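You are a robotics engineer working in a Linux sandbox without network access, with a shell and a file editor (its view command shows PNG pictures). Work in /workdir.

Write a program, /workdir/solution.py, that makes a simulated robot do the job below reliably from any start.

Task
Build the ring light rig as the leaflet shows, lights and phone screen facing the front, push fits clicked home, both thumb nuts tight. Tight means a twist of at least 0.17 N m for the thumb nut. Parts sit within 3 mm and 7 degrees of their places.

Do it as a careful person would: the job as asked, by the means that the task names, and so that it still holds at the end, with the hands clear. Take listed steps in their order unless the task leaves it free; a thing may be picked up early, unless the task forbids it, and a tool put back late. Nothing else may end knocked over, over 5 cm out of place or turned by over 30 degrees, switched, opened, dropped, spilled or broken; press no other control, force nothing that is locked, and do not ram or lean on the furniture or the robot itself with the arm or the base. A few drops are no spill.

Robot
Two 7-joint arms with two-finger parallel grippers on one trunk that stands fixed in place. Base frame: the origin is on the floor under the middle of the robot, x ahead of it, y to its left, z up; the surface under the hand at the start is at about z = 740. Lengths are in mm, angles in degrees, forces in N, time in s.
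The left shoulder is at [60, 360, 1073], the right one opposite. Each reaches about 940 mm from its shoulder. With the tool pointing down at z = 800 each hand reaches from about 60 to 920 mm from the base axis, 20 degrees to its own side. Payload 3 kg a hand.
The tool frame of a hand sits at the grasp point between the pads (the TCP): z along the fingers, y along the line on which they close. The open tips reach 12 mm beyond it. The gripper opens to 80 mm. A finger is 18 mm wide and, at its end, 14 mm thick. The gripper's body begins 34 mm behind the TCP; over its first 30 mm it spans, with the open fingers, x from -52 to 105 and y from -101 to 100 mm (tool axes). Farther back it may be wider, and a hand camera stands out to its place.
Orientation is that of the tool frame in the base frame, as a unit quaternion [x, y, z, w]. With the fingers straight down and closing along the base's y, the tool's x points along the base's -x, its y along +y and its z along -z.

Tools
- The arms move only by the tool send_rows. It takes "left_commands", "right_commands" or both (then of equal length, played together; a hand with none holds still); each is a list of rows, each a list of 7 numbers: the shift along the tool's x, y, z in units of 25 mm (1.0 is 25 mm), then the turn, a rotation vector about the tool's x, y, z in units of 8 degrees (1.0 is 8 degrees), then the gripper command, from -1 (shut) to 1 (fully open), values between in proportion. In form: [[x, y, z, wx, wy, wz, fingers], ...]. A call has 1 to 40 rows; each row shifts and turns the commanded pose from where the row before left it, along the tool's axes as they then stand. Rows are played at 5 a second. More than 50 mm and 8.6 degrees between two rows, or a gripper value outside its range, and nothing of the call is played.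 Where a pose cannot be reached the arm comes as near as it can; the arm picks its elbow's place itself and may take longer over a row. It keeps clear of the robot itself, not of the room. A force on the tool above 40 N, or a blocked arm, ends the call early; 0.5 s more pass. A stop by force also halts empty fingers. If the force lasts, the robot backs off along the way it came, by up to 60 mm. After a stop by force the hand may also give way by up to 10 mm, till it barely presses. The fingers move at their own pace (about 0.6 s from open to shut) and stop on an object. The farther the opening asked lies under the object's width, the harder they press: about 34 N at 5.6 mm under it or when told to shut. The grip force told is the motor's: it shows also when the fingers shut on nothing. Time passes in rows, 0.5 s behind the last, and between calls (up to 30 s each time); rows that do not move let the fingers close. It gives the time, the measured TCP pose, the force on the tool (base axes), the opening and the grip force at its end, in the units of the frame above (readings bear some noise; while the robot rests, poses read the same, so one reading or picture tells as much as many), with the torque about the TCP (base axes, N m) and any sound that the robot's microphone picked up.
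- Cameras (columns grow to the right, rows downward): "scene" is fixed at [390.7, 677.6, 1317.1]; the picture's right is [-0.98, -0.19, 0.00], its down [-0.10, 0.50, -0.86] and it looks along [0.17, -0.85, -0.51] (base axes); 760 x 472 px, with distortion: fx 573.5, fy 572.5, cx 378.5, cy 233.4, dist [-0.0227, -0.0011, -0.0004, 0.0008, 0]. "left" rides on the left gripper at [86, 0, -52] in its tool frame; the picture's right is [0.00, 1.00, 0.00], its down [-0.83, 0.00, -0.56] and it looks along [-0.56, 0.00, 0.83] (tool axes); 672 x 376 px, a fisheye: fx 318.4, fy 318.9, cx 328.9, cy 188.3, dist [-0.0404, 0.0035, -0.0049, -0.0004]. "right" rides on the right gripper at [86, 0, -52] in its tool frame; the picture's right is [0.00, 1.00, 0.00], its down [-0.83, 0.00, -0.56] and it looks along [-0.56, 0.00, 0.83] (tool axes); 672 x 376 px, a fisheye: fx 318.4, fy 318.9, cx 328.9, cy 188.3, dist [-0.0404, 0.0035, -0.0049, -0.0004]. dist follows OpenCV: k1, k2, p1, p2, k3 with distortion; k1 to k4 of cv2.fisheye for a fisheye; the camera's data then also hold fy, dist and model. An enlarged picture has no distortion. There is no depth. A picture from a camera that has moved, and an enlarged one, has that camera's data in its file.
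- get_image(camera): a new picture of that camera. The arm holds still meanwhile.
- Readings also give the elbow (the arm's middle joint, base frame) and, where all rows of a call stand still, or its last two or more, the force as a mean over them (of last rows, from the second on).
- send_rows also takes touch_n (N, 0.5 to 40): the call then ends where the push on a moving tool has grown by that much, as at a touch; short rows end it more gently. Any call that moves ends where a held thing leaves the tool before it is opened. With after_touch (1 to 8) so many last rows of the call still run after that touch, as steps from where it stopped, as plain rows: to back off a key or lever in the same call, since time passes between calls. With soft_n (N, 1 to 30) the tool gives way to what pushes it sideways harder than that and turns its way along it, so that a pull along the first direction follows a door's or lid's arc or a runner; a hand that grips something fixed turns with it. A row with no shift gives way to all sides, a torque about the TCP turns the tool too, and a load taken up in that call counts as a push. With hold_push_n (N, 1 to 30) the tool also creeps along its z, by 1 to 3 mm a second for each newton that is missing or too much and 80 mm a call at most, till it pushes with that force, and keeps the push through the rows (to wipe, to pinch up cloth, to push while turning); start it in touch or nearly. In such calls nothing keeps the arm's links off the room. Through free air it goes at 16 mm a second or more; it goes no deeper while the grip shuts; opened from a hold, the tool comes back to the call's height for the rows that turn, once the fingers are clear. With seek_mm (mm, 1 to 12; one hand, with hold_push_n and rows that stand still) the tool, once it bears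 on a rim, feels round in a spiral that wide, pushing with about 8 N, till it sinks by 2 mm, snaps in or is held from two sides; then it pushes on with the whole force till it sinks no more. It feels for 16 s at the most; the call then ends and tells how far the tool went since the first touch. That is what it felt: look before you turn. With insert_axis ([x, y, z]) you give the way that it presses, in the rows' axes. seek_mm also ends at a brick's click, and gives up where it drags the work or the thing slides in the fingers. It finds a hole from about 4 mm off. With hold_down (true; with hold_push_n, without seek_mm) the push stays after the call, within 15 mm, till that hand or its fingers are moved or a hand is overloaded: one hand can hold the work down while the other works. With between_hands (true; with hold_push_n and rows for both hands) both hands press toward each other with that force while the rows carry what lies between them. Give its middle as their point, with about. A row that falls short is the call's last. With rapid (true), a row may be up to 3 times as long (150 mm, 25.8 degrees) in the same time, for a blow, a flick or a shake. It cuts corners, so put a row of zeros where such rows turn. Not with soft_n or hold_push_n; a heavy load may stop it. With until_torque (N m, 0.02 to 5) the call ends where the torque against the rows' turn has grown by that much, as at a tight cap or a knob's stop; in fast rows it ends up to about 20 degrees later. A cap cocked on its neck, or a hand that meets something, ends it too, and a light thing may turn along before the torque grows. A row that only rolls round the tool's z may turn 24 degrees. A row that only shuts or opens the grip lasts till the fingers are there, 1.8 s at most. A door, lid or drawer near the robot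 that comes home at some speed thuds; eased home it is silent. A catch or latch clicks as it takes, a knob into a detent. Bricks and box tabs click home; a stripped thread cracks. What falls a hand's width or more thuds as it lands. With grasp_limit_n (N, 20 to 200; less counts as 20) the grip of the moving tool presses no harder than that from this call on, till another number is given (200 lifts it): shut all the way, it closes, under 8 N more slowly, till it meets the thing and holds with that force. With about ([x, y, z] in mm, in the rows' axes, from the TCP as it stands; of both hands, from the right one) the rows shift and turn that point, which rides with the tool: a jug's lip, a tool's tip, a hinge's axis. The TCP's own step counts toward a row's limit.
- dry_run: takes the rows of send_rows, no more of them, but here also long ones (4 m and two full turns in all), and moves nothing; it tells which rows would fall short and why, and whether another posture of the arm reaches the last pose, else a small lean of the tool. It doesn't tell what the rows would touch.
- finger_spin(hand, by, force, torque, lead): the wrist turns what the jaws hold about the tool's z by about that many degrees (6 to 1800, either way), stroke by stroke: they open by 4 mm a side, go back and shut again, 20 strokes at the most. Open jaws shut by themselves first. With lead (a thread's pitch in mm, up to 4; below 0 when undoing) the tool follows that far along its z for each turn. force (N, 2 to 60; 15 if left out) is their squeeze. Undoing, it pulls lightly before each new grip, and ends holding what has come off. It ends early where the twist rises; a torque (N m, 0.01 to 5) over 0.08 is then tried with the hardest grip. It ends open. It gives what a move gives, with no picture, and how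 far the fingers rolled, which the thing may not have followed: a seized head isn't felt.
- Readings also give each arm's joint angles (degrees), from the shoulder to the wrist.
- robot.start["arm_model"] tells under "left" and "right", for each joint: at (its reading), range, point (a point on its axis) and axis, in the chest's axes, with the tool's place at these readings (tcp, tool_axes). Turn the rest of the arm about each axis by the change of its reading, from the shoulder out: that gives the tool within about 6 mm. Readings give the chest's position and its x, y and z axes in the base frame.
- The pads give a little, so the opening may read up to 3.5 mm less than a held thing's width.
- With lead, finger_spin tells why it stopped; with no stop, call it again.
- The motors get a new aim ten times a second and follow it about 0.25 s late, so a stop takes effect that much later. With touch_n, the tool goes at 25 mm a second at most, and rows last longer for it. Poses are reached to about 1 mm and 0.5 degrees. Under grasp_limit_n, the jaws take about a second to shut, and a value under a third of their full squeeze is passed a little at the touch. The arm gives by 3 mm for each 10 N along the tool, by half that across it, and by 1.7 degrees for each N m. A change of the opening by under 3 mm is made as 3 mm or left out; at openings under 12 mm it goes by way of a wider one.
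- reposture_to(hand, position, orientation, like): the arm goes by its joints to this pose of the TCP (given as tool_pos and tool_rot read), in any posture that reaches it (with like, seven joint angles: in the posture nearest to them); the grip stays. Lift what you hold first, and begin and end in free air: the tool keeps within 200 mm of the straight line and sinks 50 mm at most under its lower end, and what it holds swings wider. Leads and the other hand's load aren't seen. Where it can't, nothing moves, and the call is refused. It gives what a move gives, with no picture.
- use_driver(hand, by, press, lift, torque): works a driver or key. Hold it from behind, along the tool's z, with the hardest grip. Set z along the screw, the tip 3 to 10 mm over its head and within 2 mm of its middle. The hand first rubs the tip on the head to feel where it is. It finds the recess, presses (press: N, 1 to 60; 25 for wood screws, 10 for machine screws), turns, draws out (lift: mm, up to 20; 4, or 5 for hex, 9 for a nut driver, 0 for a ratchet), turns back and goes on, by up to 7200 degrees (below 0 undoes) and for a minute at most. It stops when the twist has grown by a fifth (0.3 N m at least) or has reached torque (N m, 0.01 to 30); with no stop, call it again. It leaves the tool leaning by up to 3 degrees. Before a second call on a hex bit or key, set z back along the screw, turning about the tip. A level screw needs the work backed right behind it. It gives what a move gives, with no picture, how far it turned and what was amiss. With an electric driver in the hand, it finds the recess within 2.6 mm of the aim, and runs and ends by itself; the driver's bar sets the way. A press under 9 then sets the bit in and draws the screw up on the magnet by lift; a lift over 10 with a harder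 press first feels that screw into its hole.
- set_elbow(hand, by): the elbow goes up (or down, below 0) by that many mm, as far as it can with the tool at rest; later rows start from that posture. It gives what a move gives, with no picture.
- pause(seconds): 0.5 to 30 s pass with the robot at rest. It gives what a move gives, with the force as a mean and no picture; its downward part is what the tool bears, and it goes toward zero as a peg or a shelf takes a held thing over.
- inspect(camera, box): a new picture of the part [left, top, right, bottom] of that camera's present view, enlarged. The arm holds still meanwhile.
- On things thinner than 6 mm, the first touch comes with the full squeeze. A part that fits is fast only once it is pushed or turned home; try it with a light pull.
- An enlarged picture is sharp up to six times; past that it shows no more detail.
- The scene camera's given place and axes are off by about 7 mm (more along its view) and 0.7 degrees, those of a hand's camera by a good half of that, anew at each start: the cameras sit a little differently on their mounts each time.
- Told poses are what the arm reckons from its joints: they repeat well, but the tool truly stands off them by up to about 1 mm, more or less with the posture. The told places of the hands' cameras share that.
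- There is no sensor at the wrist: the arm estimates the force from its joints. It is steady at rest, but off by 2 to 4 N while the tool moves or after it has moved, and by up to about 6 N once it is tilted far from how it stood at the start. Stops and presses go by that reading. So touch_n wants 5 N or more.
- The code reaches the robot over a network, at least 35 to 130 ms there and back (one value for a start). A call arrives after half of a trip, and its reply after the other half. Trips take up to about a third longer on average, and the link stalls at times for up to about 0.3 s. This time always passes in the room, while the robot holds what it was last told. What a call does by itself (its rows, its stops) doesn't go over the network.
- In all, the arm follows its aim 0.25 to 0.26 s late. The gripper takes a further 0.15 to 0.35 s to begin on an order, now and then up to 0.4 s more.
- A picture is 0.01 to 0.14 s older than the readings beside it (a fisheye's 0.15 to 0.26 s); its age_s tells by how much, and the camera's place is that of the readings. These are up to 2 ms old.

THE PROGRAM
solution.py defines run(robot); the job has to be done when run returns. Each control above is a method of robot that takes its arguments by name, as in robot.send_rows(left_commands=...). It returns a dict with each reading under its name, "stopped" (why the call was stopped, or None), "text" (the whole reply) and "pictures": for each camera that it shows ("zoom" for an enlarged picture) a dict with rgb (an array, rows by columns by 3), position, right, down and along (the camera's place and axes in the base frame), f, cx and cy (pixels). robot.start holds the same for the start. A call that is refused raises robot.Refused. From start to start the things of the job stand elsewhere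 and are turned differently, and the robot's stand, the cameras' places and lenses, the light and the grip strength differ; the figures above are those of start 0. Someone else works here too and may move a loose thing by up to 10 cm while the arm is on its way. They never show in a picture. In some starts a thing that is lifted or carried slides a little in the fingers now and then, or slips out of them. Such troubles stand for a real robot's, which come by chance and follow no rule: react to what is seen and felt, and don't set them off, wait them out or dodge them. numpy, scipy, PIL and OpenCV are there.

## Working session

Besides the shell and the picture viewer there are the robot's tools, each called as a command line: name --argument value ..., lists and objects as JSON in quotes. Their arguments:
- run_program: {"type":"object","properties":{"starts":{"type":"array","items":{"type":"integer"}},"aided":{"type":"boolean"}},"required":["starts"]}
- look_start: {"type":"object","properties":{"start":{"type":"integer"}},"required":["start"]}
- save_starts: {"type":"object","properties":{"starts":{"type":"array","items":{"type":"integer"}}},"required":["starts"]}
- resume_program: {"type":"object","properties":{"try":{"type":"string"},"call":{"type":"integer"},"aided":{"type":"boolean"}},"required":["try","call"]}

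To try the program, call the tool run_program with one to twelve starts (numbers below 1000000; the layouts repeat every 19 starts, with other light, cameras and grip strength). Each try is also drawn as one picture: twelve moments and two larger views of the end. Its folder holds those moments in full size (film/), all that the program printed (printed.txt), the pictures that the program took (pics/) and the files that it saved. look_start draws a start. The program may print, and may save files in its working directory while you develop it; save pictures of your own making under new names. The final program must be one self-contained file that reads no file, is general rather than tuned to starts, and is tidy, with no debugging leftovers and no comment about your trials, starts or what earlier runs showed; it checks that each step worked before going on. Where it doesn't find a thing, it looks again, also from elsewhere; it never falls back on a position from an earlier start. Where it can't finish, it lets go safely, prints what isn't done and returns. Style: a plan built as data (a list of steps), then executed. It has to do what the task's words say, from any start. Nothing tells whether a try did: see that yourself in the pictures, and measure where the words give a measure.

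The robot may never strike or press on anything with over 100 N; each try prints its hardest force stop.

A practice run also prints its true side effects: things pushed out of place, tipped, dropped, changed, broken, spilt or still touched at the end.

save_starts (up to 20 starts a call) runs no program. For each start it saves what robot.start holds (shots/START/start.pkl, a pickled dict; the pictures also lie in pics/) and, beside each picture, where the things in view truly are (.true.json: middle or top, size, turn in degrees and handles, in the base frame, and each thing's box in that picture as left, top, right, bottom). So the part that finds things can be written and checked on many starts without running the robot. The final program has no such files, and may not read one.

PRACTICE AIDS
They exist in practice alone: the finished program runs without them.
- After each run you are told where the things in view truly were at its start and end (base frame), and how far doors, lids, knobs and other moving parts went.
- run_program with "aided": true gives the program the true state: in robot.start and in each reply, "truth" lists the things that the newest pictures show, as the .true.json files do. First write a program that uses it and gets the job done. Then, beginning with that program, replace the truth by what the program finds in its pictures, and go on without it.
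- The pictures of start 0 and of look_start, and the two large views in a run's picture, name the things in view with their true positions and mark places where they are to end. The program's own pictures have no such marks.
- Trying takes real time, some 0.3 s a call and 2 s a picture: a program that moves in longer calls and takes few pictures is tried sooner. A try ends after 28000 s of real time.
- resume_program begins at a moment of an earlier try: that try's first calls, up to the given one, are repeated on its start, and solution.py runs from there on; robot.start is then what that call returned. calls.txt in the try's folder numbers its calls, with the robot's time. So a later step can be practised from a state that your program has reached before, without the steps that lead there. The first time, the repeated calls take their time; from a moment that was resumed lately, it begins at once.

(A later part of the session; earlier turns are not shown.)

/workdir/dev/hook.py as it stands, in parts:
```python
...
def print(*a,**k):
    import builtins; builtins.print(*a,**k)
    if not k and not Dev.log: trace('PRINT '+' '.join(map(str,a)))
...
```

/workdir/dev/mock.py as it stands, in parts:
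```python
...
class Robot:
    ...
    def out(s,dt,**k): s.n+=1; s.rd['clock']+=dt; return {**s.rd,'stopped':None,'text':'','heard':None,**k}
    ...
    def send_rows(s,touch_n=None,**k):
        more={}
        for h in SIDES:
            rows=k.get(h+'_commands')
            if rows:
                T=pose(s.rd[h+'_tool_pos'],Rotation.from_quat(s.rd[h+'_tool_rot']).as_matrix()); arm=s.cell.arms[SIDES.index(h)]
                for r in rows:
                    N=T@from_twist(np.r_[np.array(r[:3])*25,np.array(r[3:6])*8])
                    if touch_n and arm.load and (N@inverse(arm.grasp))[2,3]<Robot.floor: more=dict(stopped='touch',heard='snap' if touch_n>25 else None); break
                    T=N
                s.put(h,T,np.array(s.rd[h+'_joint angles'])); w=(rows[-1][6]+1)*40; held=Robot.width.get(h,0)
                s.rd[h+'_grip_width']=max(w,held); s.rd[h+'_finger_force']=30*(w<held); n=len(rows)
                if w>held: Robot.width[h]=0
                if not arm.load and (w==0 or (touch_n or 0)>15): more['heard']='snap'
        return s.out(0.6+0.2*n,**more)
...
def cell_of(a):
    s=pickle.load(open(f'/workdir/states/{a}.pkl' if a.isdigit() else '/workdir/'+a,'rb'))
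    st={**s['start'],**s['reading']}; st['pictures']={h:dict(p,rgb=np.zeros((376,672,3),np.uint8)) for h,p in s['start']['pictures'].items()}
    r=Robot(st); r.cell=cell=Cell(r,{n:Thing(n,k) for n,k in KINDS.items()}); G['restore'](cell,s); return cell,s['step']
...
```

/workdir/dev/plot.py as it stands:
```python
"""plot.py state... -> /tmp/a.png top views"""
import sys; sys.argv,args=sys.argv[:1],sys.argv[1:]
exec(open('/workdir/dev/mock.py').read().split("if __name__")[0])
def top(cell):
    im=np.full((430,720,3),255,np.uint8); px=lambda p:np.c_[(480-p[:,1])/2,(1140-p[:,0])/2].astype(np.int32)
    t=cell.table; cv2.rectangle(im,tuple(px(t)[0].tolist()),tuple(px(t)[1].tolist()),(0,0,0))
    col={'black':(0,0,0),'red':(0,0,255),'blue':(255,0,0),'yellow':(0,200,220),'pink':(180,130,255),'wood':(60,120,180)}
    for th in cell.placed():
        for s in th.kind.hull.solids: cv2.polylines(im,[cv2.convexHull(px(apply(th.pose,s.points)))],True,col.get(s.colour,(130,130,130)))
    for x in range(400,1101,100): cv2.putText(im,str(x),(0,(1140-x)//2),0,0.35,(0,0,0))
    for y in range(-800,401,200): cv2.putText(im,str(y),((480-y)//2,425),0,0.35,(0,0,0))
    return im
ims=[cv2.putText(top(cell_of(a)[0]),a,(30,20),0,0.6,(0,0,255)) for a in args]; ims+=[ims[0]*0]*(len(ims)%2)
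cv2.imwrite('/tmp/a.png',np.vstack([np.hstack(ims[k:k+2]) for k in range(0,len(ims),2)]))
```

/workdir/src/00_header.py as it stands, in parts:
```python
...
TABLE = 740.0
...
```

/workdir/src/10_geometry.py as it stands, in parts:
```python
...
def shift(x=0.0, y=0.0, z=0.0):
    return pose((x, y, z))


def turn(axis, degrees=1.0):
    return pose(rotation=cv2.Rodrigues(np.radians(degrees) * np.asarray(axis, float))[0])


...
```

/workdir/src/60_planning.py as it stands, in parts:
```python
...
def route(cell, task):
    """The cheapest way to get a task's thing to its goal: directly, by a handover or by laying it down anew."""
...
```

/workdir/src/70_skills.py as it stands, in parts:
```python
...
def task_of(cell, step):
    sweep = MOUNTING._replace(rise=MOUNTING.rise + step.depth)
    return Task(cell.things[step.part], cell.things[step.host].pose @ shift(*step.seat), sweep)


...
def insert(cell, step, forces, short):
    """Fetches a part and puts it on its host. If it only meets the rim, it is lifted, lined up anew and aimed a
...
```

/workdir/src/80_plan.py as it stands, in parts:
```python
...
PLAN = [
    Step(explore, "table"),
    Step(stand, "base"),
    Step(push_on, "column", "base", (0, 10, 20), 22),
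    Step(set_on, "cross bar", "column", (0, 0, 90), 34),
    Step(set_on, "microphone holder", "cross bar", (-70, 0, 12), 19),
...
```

```bash
cat /tmp/m1.txt /tmp/m2.txt | sed -E 's/ ?at \[[^]]*\]: / /g' | cut -c1-420
```

```text
== start 4
[ 790. -125.  -53.]: 1054.7; [ 700. -125. -105.]: 49.8; [ 715. -125.  -75.]: 50.1; [ 745. -125. -120.]: 52.9; [700. -80. -90.]: 187.5; [715. -80. -60.]: 1010.6; [ 760. -125.  -90.]: 57.5; [ 790. -155. -105.]: 50.0; [ 805. -155.  -75.]: 56.3; [ 715.  -65. -120.]: 49.2; [ 760.  -80. -105.]: 50.1; [ 820. -125. -120.]: 51.0; [ 835. -125.  -90.]: 54.7; [ 850. -125.  -60.]: 1023.3; r 0.0 r 0.0 l 3.0 l 1.5 r 0.2 r 1.4 r 1.0
l 2.6 the fingers shut to 34 mm and did not find the foam windshield
l 3.2 the fingers shut to 34 mm and did not find the foam windshield
l 3.3 the fingers shut to 34 mm and did not find the foam windshield
l 5.6 the fingers shut to 34 mm and did not find the foam windshield
foam windshield: the foam windshield could not be picked up
l 5.6 the fingers shut to 34 mm and did not find the foam windshield
l 5.6 the fingers shut to 34 mm and did not find the foam windshield
l 5.6 the fingers shut to 34 mm and did not find the foam windshield
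l 5.6 the fingers shut to 34 mm and did not find the foam windshield
l 5.6 the fingers shut to 34 mm and did not find the foam windshield
foam windshield: the foam windshield could not be picked up
l 5.6 the fingers shut to 34 mm and did not find the foam windshield
l 5.6 the fingers shut to 34 mm and did not find the foam windshield
l 5.6 the fingers shut to 34 mm and did not find the foam windshield
l 5.6 the fingers shut to 34 mm and did not find the foam windshield
l 5.6 the fingers shut to 34 mm and did not find the foam windshield
foam windshield: the foam windshield could not be picked up
l 5.6 the fingers shut to 34 mm and did not find the foam windshield
l 5.6 the fingers shut to 34 mm and did not find the foam windshield
l 5.6 the fingers shut to 34 mm and did not find the foam windshield
l 5.6 the fingers shut to 34 mm and did not find the foam windshield
l 5.6 the fingers shut to 34 mm and did not find the foam windshield
foam windshield: the foam windshield could not be picked up
l 5.6 the fingers shut to 34 mm and did not find the foam windshield
l 5.6 the fingers shut to 34 mm and did not find the foam windshield
l 5.6 the fingers shut to 34 mm and did not find the foam windshield
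l 5.6 the fingers shut to 34 mm and did not find the foam windshield
l 5.6 the fingers shut to 34 mm and did not find the foam windshield
foam windshield: the foam windshield could not be picked up
FAILED foam windshield

done: calls 323 repostures 64 clock 618 cpu 84 base [ 715.  -65. -120.]
== start 6
[ 511. -158.   79.]: 1218.7; [ 500. -130. -105.]: 1037.1; [ 500. -130.  -60.]: 48.3; [ 530. -160.  -90.]: 1013.6; [ 470. -160.  -75.]: 207.6; [ 560. -160.  -60.]: 47.4; [ 530. -175. -120.]: 36.2; [ 470. -100. -120.]: 1027.1; [ 560. -115.  -75.]: 1012.8; [ 575. -175. -105.]: 36.8; [ 620. -190.  -90.]: 46.6; [ 425. -160.  -60.]: 1007.9; [ 680. -205. -105.]: 38.3; [ 695. -205.  -75.]: 67.1; l 0.0 l 0.2 l 1.1 r 0.8 r 0.0
l 3.1 the fingers shut to 34 mm and did not find the foam windshield
l 4.8 the fingers shut to 34 mm and did not find the foam windshield
l 6.1 the fingers shut to 34 mm and did not find the foam windshield
l 6.1 the fingers shut to 34 mm and did not find the foam windshield
foam windshield: the foam windshield could not be picked up
l 6.1 the fingers shut to 34 mm and did not find the foam windshield
l 6.1 the fingers shut to 34 mm and did not find the foam windshield
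l 6.1 the fingers shut to 34 mm and did not find the foam windshield
l 6.1 the fingers shut to 34 mm and did not find the foam windshield
l 6.1 the fingers shut to 34 mm and did not find the foam windshield
foam windshield: the foam windshield could not be picked up
l 6.1 the fingers shut to 34 mm and did not find the foam windshield
l 6.1 the fingers shut to 34 mm and did not find the foam windshield
l 6.1 the fingers shut to 34 mm and did not find the foam windshield
l 6.1 the fingers shut to 34 mm and did not find the foam windshield
l 6.1 the fingers shut to 34 mm and did not find the foam windshield
foam windshield: the foam windshield could not be picked up
l 6.1 the fingers shut to 34 mm and did not find the foam windshield
l 6.1 the fingers shut to 34 mm and did not find the foam windshield
l 6.1 the fingers shut to 34 mm and did not find the foam windshield
l 6.1 the fingers shut to 34 mm and did not find the foam windshield
l 6.1 the fingers shut to 34 mm and did not find the foam windshield
foam windshield: the foam windshield could not be picked up
l 6.1 the fingers shut to 34 mm and did not find the foam windshield
l 6.1 the fingers shut to 34 mm and did not find the foam windshield
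l 6.1 the fingers shut to 34 mm and did not find the foam windshield
l 6.1 the fingers shut to 34 mm and did not find the foam windshield
l 6.1 the fingers shut to 34 mm and did not find the foam windshield
foam windshield: the foam windshield could not be picked up
FAILED foam windshield

done: calls 324 repostures 65 clock 626 cpu 105 base [ 530. -175. -120.]
== start 7
[ 675. -222.  -12.]: 212.4; [ 625. -210. -120.]: 39.3; [ 610. -255.  -60.]: 1013.4; [ 640. -225.  -90.]: 47.6; [ 625. -120.  -75.]: 45.0; [ 685. -225. -105.]: 40.3; [ 610. -255. -105.]: 40.5; [ 670. -195.  -60.]: 44.5; [ 685. -240.  -75.]: 49.2; [640. -75. -90.]: 37.2; [ 625. -150. -105.]: 39.9; [ 730. -240.  -90.]: 49.5; [ 580. -285.  -75.]: 37.6; [ 715. -255. -120.]: 38.9; r 0.0 l 0.1 l 0.9 l 0.7 l 0.3 r 1.3 l 1.0 
l 1.9 the fingers shut to 34 mm and did not find the foam windshield
r 2.1 the fingers shut to 34 mm and did not find the foam windshield
l 2.2 the fingers shut to 34 mm and did not find the foam windshield
l 3.0 the fingers shut to 34 mm and did not find the foam windshield
foam windshield: the foam windshield could not be picked up
l 3.0 the fingers shut to 34 mm and did not find the foam windshield
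l 4.7 the fingers shut to 34 mm and did not find the foam windshield
l 4.7 the fingers shut to 34 mm and did not find the foam windshield
l 4.7 the fingers shut to 34 mm and did not find the foam windshield
l 4.7 the fingers shut to 34 mm and did not find the foam windshield
foam windshield: the foam windshield could not be picked up
l 4.7 the fingers shut to 34 mm and did not find the foam windshield
l 4.7 the fingers shut to 34 mm and did not find the foam windshield
l 4.7 the fingers shut to 34 mm and did not find the foam windshield
l 4.7 the fingers shut to 34 mm and did not find the foam windshield
l 4.7 the fingers shut to 34 mm and did not find the foam windshield
foam windshield: the foam windshield could not be picked up
l 4.7 the fingers shut to 34 mm and did not find the foam windshield
l 4.7 the fingers shut to 34 mm and did not find the foam windshield
l 4.7 the fingers shut to 34 mm and did not find the foam windshield
l 4.7 the fingers shut to 34 mm and did not find the foam windshield
l 4.7 the fingers shut to 34 mm and did not find the foam windshield
foam windshield: the foam windshield could not be picked up
l 4.7 the fingers shut to 34 mm and did not find the foam windshield
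l 4.7 the fingers shut to 34 mm and did not find the foam windshield
l 4.7 the fingers shut to 34 mm and did not find the foam windshield
l 4.7 the fingers shut to 34 mm and did not find the foam windshield
l 4.7 the fingers shut to 34 mm and did not find the foam windshield
foam windshield: the foam windshield could not be picked up
FAILED foam windshield

done: calls 335 repostures 76 clock 659 cpu 155 base [640. -75. -90.]
== start 8
[ 736. -108.    4.]: 1092.8; [ 675. -105.  -60.]: 40.5; [660. -60. -75.]: 40.7; [ 690. -150.  -90.]: 38.7; [ 690.  -90. -120.]: 36.4; [ 720. -120. -105.]: 37.3; [ 645.  -75. -105.]: 41.4; [ 720. -105.  -75.]: 35.8; [ 735. -150.  -60.]: 39.9; [645. -15. -90.]: 38.5; [ 750. -150. -120.]: 36.7; [ 765. -135.  -90.]: 39.1; [645.   0. -60.]: 36.7; [ 780. -180. -105.]: 50.9; l 0.2 l 0.2 l 1.1 r 0.7 r 0.0 r 1.0 r 1.0 r 2.5 l
l 2.3 the fingers shut to 34 mm and did not find the foam windshield
l 2.3 the fingers shut to 34 mm and did not find the foam windshield
l 2.7 the fingers shut to 34 mm and did not find the foam windshield
l 3.1 the fingers shut to 34 mm and did not find the foam windshield
foam windshield: the foam windshield could not be picked up
r 3.1 the fingers shut to 34 mm and did not find the foam windshield
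l 4.7 the fingers shut to 34 mm and did not find the foam windshield
l 4.7 the fingers shut to 34 mm and did not find the foam windshield
l 4.7 the fingers shut to 34 mm and did not find the foam windshield
l 4.7 the fingers shut to 34 mm and did not find the foam windshield
foam windshield: the foam windshield could not be picked up
l 4.7 the fingers shut to 34 mm and did not find the foam windshield
l 4.7 the fingers shut to 34 mm and did not find the foam windshield
l 4.7 the fingers shut to 34 mm and did not find the foam windshield
l 4.7 the fingers shut to 34 mm and did not find the foam windshield
l 4.7 the fingers shut to 34 mm and did not find the foam windshield
foam windshield: the foam windshield could not be picked up
l 4.7 the fingers shut to 34 mm and did not find the foam windshield
l 4.7 the fingers shut to 34 mm and did not find the foam windshield
l 4.7 the fingers shut to 34 mm and did not find the foam windshield
l 4.7 the fingers shut to 34 mm and did not find the foam windshield
l 4.7 the fingers shut to 34 mm and did not find the foam windshield
foam windshield: the foam windshield could not be picked up
l 4.7 the fingers shut to 34 mm and did not find the foam windshield
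l 4.7 the fingers shut to 34 mm and did not find the foam windshield
l 4.7 the fingers shut to 34 mm and did not find the foam windshield
l 4.7 the fingers shut to 34 mm and did not find the foam windshield
l 4.7 the fingers shut to 34 mm and did not find the foam windshield
foam windshield: the foam windshield could not be picked up
FAILED foam windshield

done: calls 331 repostures 72 clock 649 cpu 153 base [ 720. -105.  -75.]
== start 9
[ 721. -196.  142.]: 1219.4; [ 660. -195.  -60.]: 81.0; [ 675. -180.  -90.]: 1048.9; [ 705. -180. -120.]: 244.7; [ 720. -165.  -60.]: 1048.0; [ 705. -210.  -75.]: 84.2; [ 735. -120. -120.]: 92.9; [ 750. -165.  -90.]: 91.5; [ 735. -210. -105.]: 81.8; [ 765.  -90. -105.]: 1064.4; [ 765. -120.  -75.]: 92.5; [ 660. -225. -105.]: 241.9; [525. -60. -90.]: 1010.7; [555. -60. -60.]: 1008.0; r 0.0 r 0.0 l 11.5   [handover cro
l 1.8 the fingers shut to 34 mm and did not find the foam windshield
r 2.0 the fingers shut to 34 mm and did not find the foam windshield
r 3.0 the fingers shut to 34 mm and did not find the foam windshield
l 3.1 the fingers shut to 34 mm and did not find the foam windshield
foam windshield: the foam windshield could not be picked up
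l 4.5 the fingers shut to 34 mm and did not find the foam windshield
l 4.5 the fingers shut to 34 mm and did not find the foam windshield
l 4.5 the fingers shut to 34 mm and did not find the foam windshield
l 4.5 the fingers shut to 34 mm and did not find the foam windshield
l 4.5 the fingers shut to 34 mm and did not find the foam windshield
foam windshield: the foam windshield could not be picked up
l 4.5 the fingers shut to 34 mm and did not find the foam windshield
l 4.5 the fingers shut to 34 mm and did not find the foam windshield
l 4.5 the fingers shut to 34 mm and did not find the foam windshield
l 4.5 the fingers shut to 34 mm and did not find the foam windshield
l 4.5 the fingers shut to 34 mm and did not find the foam windshield
foam windshield: the foam windshield could not be picked up
l 4.5 the fingers shut to 34 mm and did not find the foam windshield
l 4.5 the fingers shut to 34 mm and did not find the foam windshield
l 4.5 the fingers shut to 34 mm and did not find the foam windshield
l 4.5 the fingers shut to 34 mm and did not find the foam windshield
l 4.5 the fingers shut to 34 mm and did not find the foam windshield
foam windshield: the foam windshield could not be picked up
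l 4.5 the fingers shut to 34 mm and did not find the foam windshield
l 4.5 the fingers shut to 34 mm and did not find the foam windshield
l 4.5 the fingers shut to 34 mm and did not find the foam windshield
l 4.5 the fingers shut to 34 mm and did not find the foam windshield
l 4.5 the fingers shut to 34 mm and did not find the foam windshield
foam windshield: the foam windshield could not be picked up
FAILED foam windshield

done: calls 327 repostures 63 clock 620 cpu 262 base [ 660. -195.  -60.]
== start 10
[ 677. -278.  -90.]: 199.1; [ 695. -200. -120.]: 194.6; [ 710. -215.  -90.]: 1011.7; [ 680. -230.  -60.]: 1010.1; [ 740. -185.  -60.]: 1011.5; [ 710. -260. -105.]: 1013.5; [ 725. -170. -105.]: 1010.9; [ 770. -215. -120.]: 1013.1; [ 680.   70. -105.]: 229.0; [950.  40. -75.]: 351.1; [695. 130. -90.]: 63.7; [950.  85. -90.]: 175.9; [ 980.   55. -105.]: 174.4; [965.  85. -60.]: 176.9; r 0.2 r 0.2 l 1.7 l 0.7 l 0.0 l 1.4
l 5.5 the fingers shut to 34 mm and did not find the foam windshield
l 8.5 the fingers shut to 34 mm and did not find the foam windshield
l 8.5 the fingers shut to 34 mm and did not find the foam windshield
l 8.5 the fingers shut to 34 mm and did not find the foam windshield
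foam windshield: the foam windshield could not be picked up
l 8.5 the fingers shut to 34 mm and did not find the foam windshield
l 8.5 the fingers shut to 34 mm and did not find the foam windshield
l 8.5 the fingers shut to 34 mm and did not find the foam windshield
l 8.5 the fingers shut to 34 mm and did not find the foam windshield
l 8.5 the fingers shut to 34 mm and did not find the foam windshield
foam windshield: the foam windshield could not be picked up
l 8.5 the fingers shut to 34 mm and did not find the foam windshield
l 8.5 the fingers shut to 34 mm and did not find the foam windshield
l 8.5 the fingers shut to 34 mm and did not find the foam windshield
l 8.5 the fingers shut to 34 mm and did not find the foam windshield
l 8.5 the fingers shut to 34 mm and did not find the foam windshield
foam windshield: the foam windshield could not be picked up
l 8.5 the fingers shut to 34 mm and did not find the foam windshield
l 8.5 the fingers shut to 34 mm and did not find the foam windshield
l 8.5 the fingers shut to 34 mm and did not find the foam windshield
l 8.5 the fingers shut to 34 mm and did not find the foam windshield
l 8.5 the fingers shut to 34 mm and did not find the foam windshield
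foam windshield: the foam windshield could not be picked up
l 8.5 the fingers shut to 34 mm and did not find the foam windshield
l 8.5 the fingers shut to 34 mm and did not find the foam windshield
l 8.5 the fingers shut to 34 mm and did not find the foam windshield
l 8.5 the fingers shut to 34 mm and did not find the foam windshield
l 8.5 the fingers shut to 34 mm and did not find the foam windshield
foam windshield: the foam windshield could not be picked up
FAILED foam windshield

done: calls 328 repostures 69 clock 634 cpu 63 base [695. 130. -90.]
== start 11
[ 821. -213.  114.]: 1414.3; [ 785. -175.  -60.]: 48.4; [ 800. -160.  -90.]: 50.9; [ 800. -220.  -75.]: 58.4; [ 815. -205. -105.]: 1011.7; [ 785. -160. -120.]: 171.4; [ 830. -250.  -90.]: 1011.5; [ 815. -250. -120.]: 1014.2; [ 845. -160.  -75.]: 1011.5; [620. 155. -60.]: 53.8; [ 635.  155. -120.]: 53.1; [665. 170. -75.]: 49.3; [710. 170. -90.]: 49.2; [ 665.  185. -105.]: 51.2; r 0.0 r 0.0 r 0.9 r 0.7 r 0.2 r 1.0 r 1.
r 2.0 the fingers shut to 34 mm and did not find the foam windshield
r 2.2 the fingers shut to 34 mm and did not find the foam windshield
l 2.4 the fingers shut to 34 mm and did not find the foam windshield
r 3.0 the fingers shut to 34 mm and did not find the foam windshield
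foam windshield: the foam windshield could not be picked up
l 3.3 the fingers shut to 34 mm and did not find the foam windshield
l 4.8 the fingers shut to 34 mm and did not find the foam windshield
l 4.8 the fingers shut to 34 mm and did not find the foam windshield
l 4.8 the fingers shut to 34 mm and did not find the foam windshield
l 4.8 the fingers shut to 34 mm and did not find the foam windshield
foam windshield: the foam windshield could not be picked up
l 4.8 the fingers shut to 34 mm and did not find the foam windshield
l 4.8 the fingers shut to 34 mm and did not find the foam windshield
l 4.8 the fingers shut to 34 mm and did not find the foam windshield
l 4.8 the fingers shut to 34 mm and did not find the foam windshield
l 4.8 the fingers shut to 34 mm and did not find the foam windshield
foam windshield: the foam windshield could not be picked up
l 4.8 the fingers shut to 34 mm and did not find the foam windshield
l 4.8 the fingers shut to 34 mm and did not find the foam windshield
l 4.8 the fingers shut to 34 mm and did not find the foam windshield
l 4.8 the fingers shut to 34 mm and did not find the foam windshield
l 4.8 the fingers shut to 34 mm and did not find the foam windshield
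foam windshield: the foam windshield could not be picked up
l 4.8 the fingers shut to 34 mm and did not find the foam windshield
l 4.8 the fingers shut to 34 mm and did not find the foam windshield
l 4.8 the fingers shut to 34 mm and did not find the foam windshield
l 4.8 the fingers shut to 34 mm and did not find the foam windshield
l 4.8 the fingers shut to 34 mm and did not find the foam windshield
foam windshield: the foam windshield could not be picked up
FAILED foam windshield

done: calls 324 repostures 65 clock 622 cpu 115 base [ 785. -175.  -60.]
== start 12
[516. -74.  -9.]: 1033.8; [510. -65. -90.]: 2008.7; [ 495.  -65. -120.]: 36.2; [540. -65. -60.]: 1010.2; [ 570.  -65. -105.]: 1006.6; [615. -80. -90.]: 37.4; [ 450. -125. -120.]: 1009.6; [ 630.  -80. -120.]: 37.7; [630. -80. -60.]: 44.7; [660. -50. -75.]: 43.0; [ 675. -110.  -90.]: 37.0; [ 390. -500.  -90.]: 39.3; [ 780. -425.  -90.]: 1022.5; [ 795. -425.  -60.]: 43.2; l 0.0 l 0.0 l 0.9 r 2.1 r 0.0 l 1.3 l 1.4 r 2.4 
l 2.2 the fingers shut to 34 mm and did not find the foam windshield
l 2.2 the fingers shut to 34 mm and did not find the foam windshield
l 2.3 the fingers shut to 34 mm and did not find the foam windshield
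l 3.0 the fingers shut to 34 mm and did not find the foam windshield
foam windshield: the foam windshield could not be picked up
l 3.7 the fingers shut to 34 mm and did not find the foam windshield
r 5.1 the fingers shut to 34 mm and did not find the foam windshield
r 5.1 the fingers shut to 34 mm and did not find the foam windshield
r 5.1 the fingers shut to 34 mm and did not find the foam windshield
r 5.1 the fingers shut to 34 mm and did not find the foam windshield
foam windshield: the foam windshield could not be picked up
r 5.1 the fingers shut to 34 mm and did not find the foam windshield
r 5.1 the fingers shut to 34 mm and did not find the foam windshield
r 5.1 the fingers shut to 34 mm and did not find the foam windshield
r 5.1 the fingers shut to 34 mm and did not find the foam windshield
r 5.1 the fingers shut to 34 mm and did not find the foam windshield
foam windshield: the foam windshield could not be picked up
r 5.1 the fingers shut to 34 mm and did not find the foam windshield
r 5.1 the fingers shut to 34 mm and did not find the foam windshield
r 5.1 the fingers shut to 34 mm and did not find the foam windshield
r 5.1 the fingers shut to 34 mm and did not find the foam windshield
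r 5.1 the fingers shut to 34 mm and did not find the foam windshield
foam windshield: the foam windshield could not be picked up
r 5.1 the fingers shut to 34 mm and did not find the foam windshield
r 5.1 the fingers shut to 34 mm and did not find the foam windshield
r 5.1 the fingers shut to 34 mm and did not find the foam windshield
r 5.1 the fingers shut to 34 mm and did not find the foam windshield
r 5.1 the fingers shut to 34 mm and did not find the foam windshield
foam windshield: the foam windshield could not be picked up
FAILED foam windshield

done: calls 331 repostures 72 clock 645 cpu 123 base [ 495.  -65. -120.]
== start 13
[ 679. -259. -104.]: 38.3; [ 640. -230.  -75.]: 1019.7; [ 655. -230. -120.]: 43.9; [ 685. -245.  -60.]: 42.9; [ 715. -245.  -90.]: 48.8; [ 715. -260. -120.]: 38.7; [ 640. -275.  -90.]: 43.6; [ 625. -275.  -60.]: 47.6; [ 745. -275.  -75.]: 49.7; [ 595.  100. -105.]: 39.7; [595. 160. -60.]: 44.5; [610. 175. -90.]: 45.9; [ 745. -290. -105.]: 43.0; [ 610.  205. -120.]: 43.1; r 0.0 r 0.9 r 0.8 r 0.0 r 1.0 r 1.0 r 3.0 l 2.
l 3.3 the fingers shut to 34 mm and did not find the foam windshield
l 5.6 the fingers shut to 34 mm and did not find the foam windshield
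l 5.6 the fingers shut to 34 mm and did not find the foam windshield
l 5.6 the fingers shut to 34 mm and did not find the foam windshield
foam windshield: the foam windshield could not be picked up
l 5.6 the fingers shut to 34 mm and did not find the foam windshield
l 5.6 the fingers shut to 34 mm and did not find the foam windshield
l 5.6 the fingers shut to 34 mm and did not find the foam windshield
l 5.6 the fingers shut to 34 mm and did not find the foam windshield
l 5.6 the fingers shut to 34 mm and did not find the foam windshield
foam windshield: the foam windshield could not be picked up
l 5.6 the fingers shut to 34 mm and did not find the foam windshield
l 5.6 the fingers shut to 34 mm and did not find the foam windshield
l 5.6 the fingers shut to 34 mm and did not find the foam windshield
l 5.6 the fingers shut to 34 mm and did not find the foam windshield
l 5.6 the fingers shut to 34 mm and did not find the foam windshield
foam windshield: the foam windshield could not be picked up
l 5.6 the fingers shut to 34 mm and did not find the foam windshield
l 5.6 the fingers shut to 34 mm and did not find the foam windshield
l 5.6 the fingers shut to 34 mm and did not find the foam windshield
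l 5.6 the fingers shut to 34 mm and did not find the foam windshield
l 5.6 the fingers shut to 34 mm and did not find the foam windshield
foam windshield: the foam windshield could not be picked up
l 5.6 the fingers shut to 34 mm and did not find the foam windshield
l 5.6 the fingers shut to 34 mm and did not find the foam windshield
l 5.6 the fingers shut to 34 mm and did not find the foam windshield
l 5.6 the fingers shut to 34 mm and did not find the foam windshield
l 5.6 the fingers shut to 34 mm and did not find the foam windshield
foam windshield: the foam windshield could not be picked up
FAILED foam windshield

done: calls 309 repostures 58 clock 591 cpu 123 base [ 679. -259. -104.]
== start 14
[ 554. -403.  -91.]: 59.0; [ 605. -310. -120.]: 48.1; [ 575. -355.  -75.]: 1021.6; [ 590. -355. -105.]: 52.0; [ 545. -370. -120.]: 66.0; [ 545. -385.  -60.]: 1024.7; [ 620. -325.  -90.]: 53.4; [ 620. -370.  -60.]: 58.1; [ 515. -340.  -90.]: 1020.4; [ 605. -415.  -75.]: 53.8; [ 590. -430. -120.]: 53.9; [ 575.  185. -120.]: 46.5; [ 800.   80. -105.]: 1019.8; [560. 200. -60.]: 53.3; r 0.0 r 0.2 l 0.9 l 0.7 r 0.6 l 1.0 l
r 1.8 the fingers shut to 34 mm and did not find the foam windshield
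r 2.1 the fingers shut to 34 mm and did not find the foam windshield
l 2.9 the fingers shut to 34 mm and did not find the foam windshield
l 2.9 the fingers shut to 34 mm and did not find the foam windshield
foam windshield: the foam windshield could not be picked up
r 4.4 the fingers shut to 34 mm and did not find the foam windshield
r 4.4 the fingers shut to 34 mm and did not find the foam windshield
r 4.4 the fingers shut to 34 mm and did not find the foam windshield
r 4.4 the fingers shut to 34 mm and did not find the foam windshield
r 4.4 the fingers shut to 34 mm and did not find the foam windshield
foam windshield: the foam windshield could not be picked up
r 4.4 the fingers shut to 34 mm and did not find the foam windshield
r 4.4 the fingers shut to 34 mm and did not find the foam windshield
r 4.4 the fingers shut to 34 mm and did not find the foam windshield
r 4.4 the fingers shut to 34 mm and did not find the foam windshield
r 4.4 the fingers shut to 34 mm and did not find the foam windshield
foam windshield: the foam windshield could not be picked up
r 4.4 the fingers shut to 34 mm and did not find the foam windshield
r 4.4 the fingers shut to 34 mm and did not find the foam windshield
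r 4.4 the fingers shut to 34 mm and did not find the foam windshield
r 4.4 the fingers shut to 34 mm and did not find the foam windshield
r 4.4 the fingers shut to 34 mm and did not find the foam windshield
foam windshield: the foam windshield could not be picked up
r 4.4 the fingers shut to 34 mm and did not find the foam windshield
r 4.4 the fingers shut to 34 mm and did not find the foam windshield
r 4.4 the fingers shut to 34 mm and did not find the foam windshield
r 4.4 the fingers shut to 34 mm and did not find the foam windshield
r 4.4 the fingers shut to 34 mm and did not find the foam windshield
foam windshield: the foam windshield could not be picked up
FAILED foam windshield

done: calls 324 repostures 65 clock 624 cpu 140 base [ 575.  185. -120.]
== start 15
[ 817. -116.   97.]: 2447.8; [ 785. -125.  -90.]: 227.6; [ 785. -140. -120.]: 1189.9; [770. -80. -60.]: 96.4; [ 815. -140.  -60.]: 1054.1; [ 830. -140. -105.]: 182.8; [ 785. -170.  -75.]: 103.3; [ 755. -170. -105.]: 183.1; [740.  10. -75.]: 58.1; [ 860. -155.  -75.]: 183.0; [ 785.  -80. -105.]: 1010.7; [ 845. -185. -120.]: 184.2; [ 740.   -5. -105.]: 45.0; [845. -95. -90.]: 53.1; r 0.3 r 0.0 l 1.7 l 1.6 r 0.7 r 1.4 r
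r 1.8 the fingers shut to 34 mm and did not find the foam windshield
r 2.0 the fingers shut to 34 mm and did not find the foam windshield
r 3.3 the fingers shut to 34 mm and did not find the foam windshield
l 3.4 the fingers shut to 34 mm and did not find the foam windshield
foam windshield: the foam windshield could not be picked up
l 4.7 the fingers shut to 34 mm and did not find the foam windshield
l 4.7 the fingers shut to 34 mm and did not find the foam windshield
l 4.7 the fingers shut to 34 mm and did not find the foam windshield
l 4.7 the fingers shut to 34 mm and did not find the foam windshield
l 4.7 the fingers shut to 34 mm and did not find the foam windshield
foam windshield: the foam windshield could not be picked up
l 4.7 the fingers shut to 34 mm and did not find the foam windshield
l 4.7 the fingers shut to 34 mm and did not find the foam windshield
l 4.7 the fingers shut to 34 mm and did not find the foam windshield
l 4.7 the fingers shut to 34 mm and did not find the foam windshield
l 4.7 the fingers shut to 34 mm and did not find the foam windshield
foam windshield: the foam windshield could not be picked up
l 4.7 the fingers shut to 34 mm and did not find the foam windshield
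l 4.7 the fingers shut to 34 mm and did not find the foam windshield
l 4.7 the fingers shut to 34 mm and did not find the foam windshield
l 4.7 the fingers shut to 34 mm and did not find the foam windshield
l 4.7 the fingers shut to 34 mm and did not find the foam windshield
foam windshield: the foam windshield could not be picked up
l 4.7 the fingers shut to 34 mm and did not find the foam windshield
l 4.7 the fingers shut to 34 mm and did not find the foam windshield
l 4.7 the fingers shut to 34 mm and did not find the foam windshield
l 4.7 the fingers shut to 34 mm and did not find the foam windshield
l 4.7 the fingers shut to 34 mm and did not find the foam windshield
foam windshield: the foam windshield could not be picked up
FAILED foam windshield

done: calls 332 repostures 73 clock 648 cpu 92 base [ 740.   -5. -105.]
== start 16
[754. -79. -84.]: 37.0; [ 730. -125. -120.]: 49.1; [ 760. -140.  -90.]: 39.5; [ 775.  -95. -105.]: 1010.3; [ 775. -125.  -60.]: 50.4; [760. -35. -60.]: 46.3; [ 790. -155. -120.]: 183.7; [ 775.  -50. -120.]: 1012.8; [805. -80. -75.]: 183.1; [730.  25. -60.]: 46.4; [745.  -5. -90.]: 40.2; [ 805. -155.  -75.]: 183.0; [ 730.   55. -105.]: 1012.2; [ 550. -395. -105.]: 61.5; r 0.0 l 1.7 l 0.7 r 0.0 r 1.4 r 1.0 l 3.0 l 2.4 
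l 2.4 the fingers shut to 34 mm and did not find the foam windshield
l 3.2 the fingers shut to 34 mm and did not find the foam windshield
l 3.2 the fingers shut to 34 mm and did not find the foam windshield
l 5.4 the fingers shut to 34 mm and did not find the foam windshield
foam windshield: the foam windshield could not be picked up
l 5.4 the fingers shut to 34 mm and did not find the foam windshield
l 5.4 the fingers shut to 34 mm and did not find the foam windshield
l 5.4 the fingers shut to 34 mm and did not find the foam windshield
l 5.4 the fingers shut to 34 mm and did not find the foam windshield
l 5.4 the fingers shut to 34 mm and did not find the foam windshield
foam windshield: the foam windshield could not be picked up
l 5.4 the fingers shut to 34 mm and did not find the foam windshield
l 5.4 the fingers shut to 34 mm and did not find the foam windshield
l 5.4 the fingers shut to 34 mm and did not find the foam windshield
l 5.4 the fingers shut to 34 mm and did not find the foam windshield
l 5.4 the fingers shut to 34 mm and did not find the foam windshield
foam windshield: the foam windshield could not be picked up
l 5.4 the fingers shut to 34 mm and did not find the foam windshield
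l 5.4 the fingers shut to 34 mm and did not find the foam windshield
l 5.4 the fingers shut to 34 mm and did not find the foam windshield
l 5.4 the fingers shut to 34 mm and did not find the foam windshield
l 5.4 the fingers shut to 34 mm and did not find the foam windshield
foam windshield: the foam windshield could not be picked up
l 5.4 the fingers shut to 34 mm and did not find the foam windshield
l 5.4 the fingers shut to 34 mm and did not find the foam windshield
l 5.4 the fingers shut to 34 mm and did not find the foam windshield
l 5.4 the fingers shut to 34 mm and did not find the foam windshield
l 5.4 the fingers shut to 34 mm and did not find the foam windshield
foam windshield: the foam windshield could not be picked up
FAILED foam windshield

done: calls 312 repostures 61 clock 602 cpu 103 base [754. -79. -84.]
```

```bash
cd /workdir && sed -i "s/if w>held: Robot.width\[h\]=0/if w>held+3: Robot.width[h]=0/" dev/mock.py && cat > dev/costs.py <<'E'
"""costs.py N x y yaw [x y yaw...]: per-step route costs for base places"""
import sys; args=sys.argv[1:]; sys.argv=sys.argv[:1]
sys.path.insert(0,'/workdir/dev')
from mock import *
cell,k=cell_of(args[0]); P=np.array(args[1:],float).reshape(-1,3)
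for x,y,yaw in P:
    poses={t:t.pose for t in cell.things.values()}; cell.things['base'].pose=shift(x,y,TABLE)@turn(Z,yaw); out=[]
    for step in PLAN:
        if step.host:
            task=task_of(cell,step); r=route(cell,task); s=f"{step.part[:4]} {r.arm.side[0] if r.arm else '-'}{r.cost:.1f}"
            task.thing.pose=task.goal
            f={screw_on:spinning_holds,clamp_on:clamping_holds,slip_on:pressing_holds}.get(step.skill)
            if f: h=f(cell,task.thing); s+='/'+(f"{h[0].cost:.1f}" if h else 'NO')
            out.append(s)
    for t,T in poses.items(): t.pose=T
    print(args[0],(x,y,yaw).__repr__().replace('np.float64',''),' '.join(out))
E
export OMP_NUM_THREADS=1 OPENBLAS_NUM_THREADS=1; (python3 dev/costs.py 10 677 -278 -90 710 -215 -90 695 130 -90; python3 dev/costs.py 6 500 -130 -105 530 -160 -90 560 -115 -75 ) > /tmp/m1.txt 2>&1 & (python3 dev/costs.py 9 660 -195 -60 675 -180 -90 525 -60 -90;  python3 dev/costs.py 12 510 -65 -90 540 -65 -60; python3 dev/costs.py 14 575 -355 -75 554 -403 -91) > /tmp/m2.txt 2>&1; wait; cat /tmp/m1.txt /tmp/m2.txt | cut -c1-250; python3 dev/plot.py 5 9 10 6 2>&1 | tail -3
```

```text
10 ((677.0), (-278.0), (-90.0)) colu r0.0 cros r1.7 micr r1.0 fill r0.8 firs r1.4/1.4 seco r1.0/1.8 micr r3.7 foam l1.4/0.3 ring r5.2 phon r30.0/4.8 phon r2.3
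10 ((710.0), (-215.0), (-90.0)) colu r0.0 cros r1.7 micr r1.0 fill r0.0 firs r1.0/1.4 seco r1.0/1.9 micr -inf foam l1.4/0.3 ring r5.1 phon r5.6/4.7 phon r1.5
10 ((695.0), (130.0), (-90.0)) colu r0.2 cros l1.7 micr l0.7 fill l0.0 firs l1.4/0.7 seco r1.0/1.3 micr r4.0 foam l5.5/0.5 ring r4.4 phon r5.5/4.7 phon r0.7
6 ((500.0), (-130.0), (-105.0)) colu l0.2 cros l1.1 micr r0.8 fill r0.0 firs l1.0/1.2 seco l1.0/1.9 micr r4.6 foam -inf/0.4 ring r4.4 phon r4.1/4.6 phon r0.6
6 ((530.0), (-160.0), (-90.0)) colu l0.2 cros l1.1 micr r0.8 fill r0.0 firs l1.0/1.4 seco l1.0/1.8 micr r2.7 foam -inf/0.3 ring r5.0 phon r4.6/4.4 phon r0.6
6 ((560.0), (-115.0), (-75.0)) colu l0.2 cros l1.1 micr r0.8 fill r0.0 firs l1.0/1.3 seco l1.0/1.7 micr r2.3 foam -inf/0.4 ring r6.0 phon r6.5/4.3 phon r1.5
9 ((660.0), (-195.0), (-60.0)) colu r0.0 cros l11.5 micr r1.0 fill r0.0 firs l1.4/1.0 seco r1.0/1.6 micr l2.4 foam l1.5/0.4 ring r5.0 phon r5.4/4.7 phon r1.5
9 ((675.0), (-180.0), (-90.0)) colu r0.0 cros l11.7 micr r1.0 fill r0.0 firs r1.0/0.9 seco r1.0/1.9 micr -inf foam l1.4/0.2 ring r5.0 phon r5.3/4.7 phon r0.6
9 ((525.0), (-60.0), (-90.0)) colu r0.0 cros l3.0 micr -inf fill l0.0 firs r2.9/0.8 seco -inf/1.4 micr l2.3 foam l2.1/0.4 ring r4.6 phon r4.4/4.7 phon r0.6
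12 ((510.0), (-65.0), (-90.0)) colu l0.0 cros l0.9 micr -inf fill l0.3 firs r1.0/1.4 seco l1.0/2.1 micr -inf foam r2.1/0.3 ring r4.6 phon r4.1/4.6 phon r0.8
12 ((540.0), (-65.0), (-60.0)) colu l0.0 cros l0.9 micr l0.8 fill r0.0 firs r1.0/1.0 seco l1.0/1.5 micr -inf foam l2.1/0.3 ring r5.3 phon r5.8/4.5 phon r1.5
14 ((575.0), (-355.0), (-75.0)) colu r0.2 cros r0.9 micr r0.7 fill r0.0 firs l1.4/1.1 seco r1.3/1.6 micr r2.1 foam -inf/0.3 ring r5.0 phon r5.4/4.8 phon r1.2
14 ((554.0), (-403.0), (-91.0)) colu r0.2 cros r0.9 micr r0.8 fill r0.0 firs r1.4/1.2 seco r1.3/1.7 micr r2.1 foam r5.1/0.3 ring r5.6 phon r5.6/5.3 phon r0.6
```

```bash
cd /workdir && cat dev/plot.py | head -30
```

```text
"""plot.py state... -> /tmp/a.png top views"""
import sys; sys.argv,args=sys.argv[:1],sys.argv[1:]
exec(open('/workdir/dev/mock.py').read().split("if __name__")[0])
def top(cell):
    im=np.full((430,720,3),255,np.uint8); px=lambda p:np.c_[(480-p[:,1])/2,(1140-p[:,0])/2].astype(np.int32)
    t=cell.table; cv2.rectangle(im,tuple(px(t)[0].tolist()),tuple(px(t)[1].tolist()),(0,0,0))
    col={'black':(0,0,0),'red':(0,0,255),'blue':(255,0,0),'yellow':(0,200,220),'pink':(180,130,255),'wood':(60,120,180)}
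    for th in cell.placed():
        for s in th.kind.hull.solids: cv2.polylines(im,[cv2.convexHull(px(apply(th.pose,s.points)))],True,col.get(s.colour,(130,130,130)))
    for x in range(400,1101,100): cv2.putText(im,str(x),(0,(1140-x)//2),0,0.35,(0,0,0))
    for y in range(-800,401,200): cv2.putText(im,str(y),((480-y)//2,425),0,0.35,(0,0,0))
    return im
ims=[cv2.putText(top(cell_of(a)[0]),a,(30,20),0,0.6,(0,0,255)) for a in args]; ims+=[ims[0]*0]*(len(ims)%2)
cv2.imwrite('/tmp/a.png',np.vstack([np.hstack(ims[k:k+2]) for k in range(0,len(ims),2)]))
```

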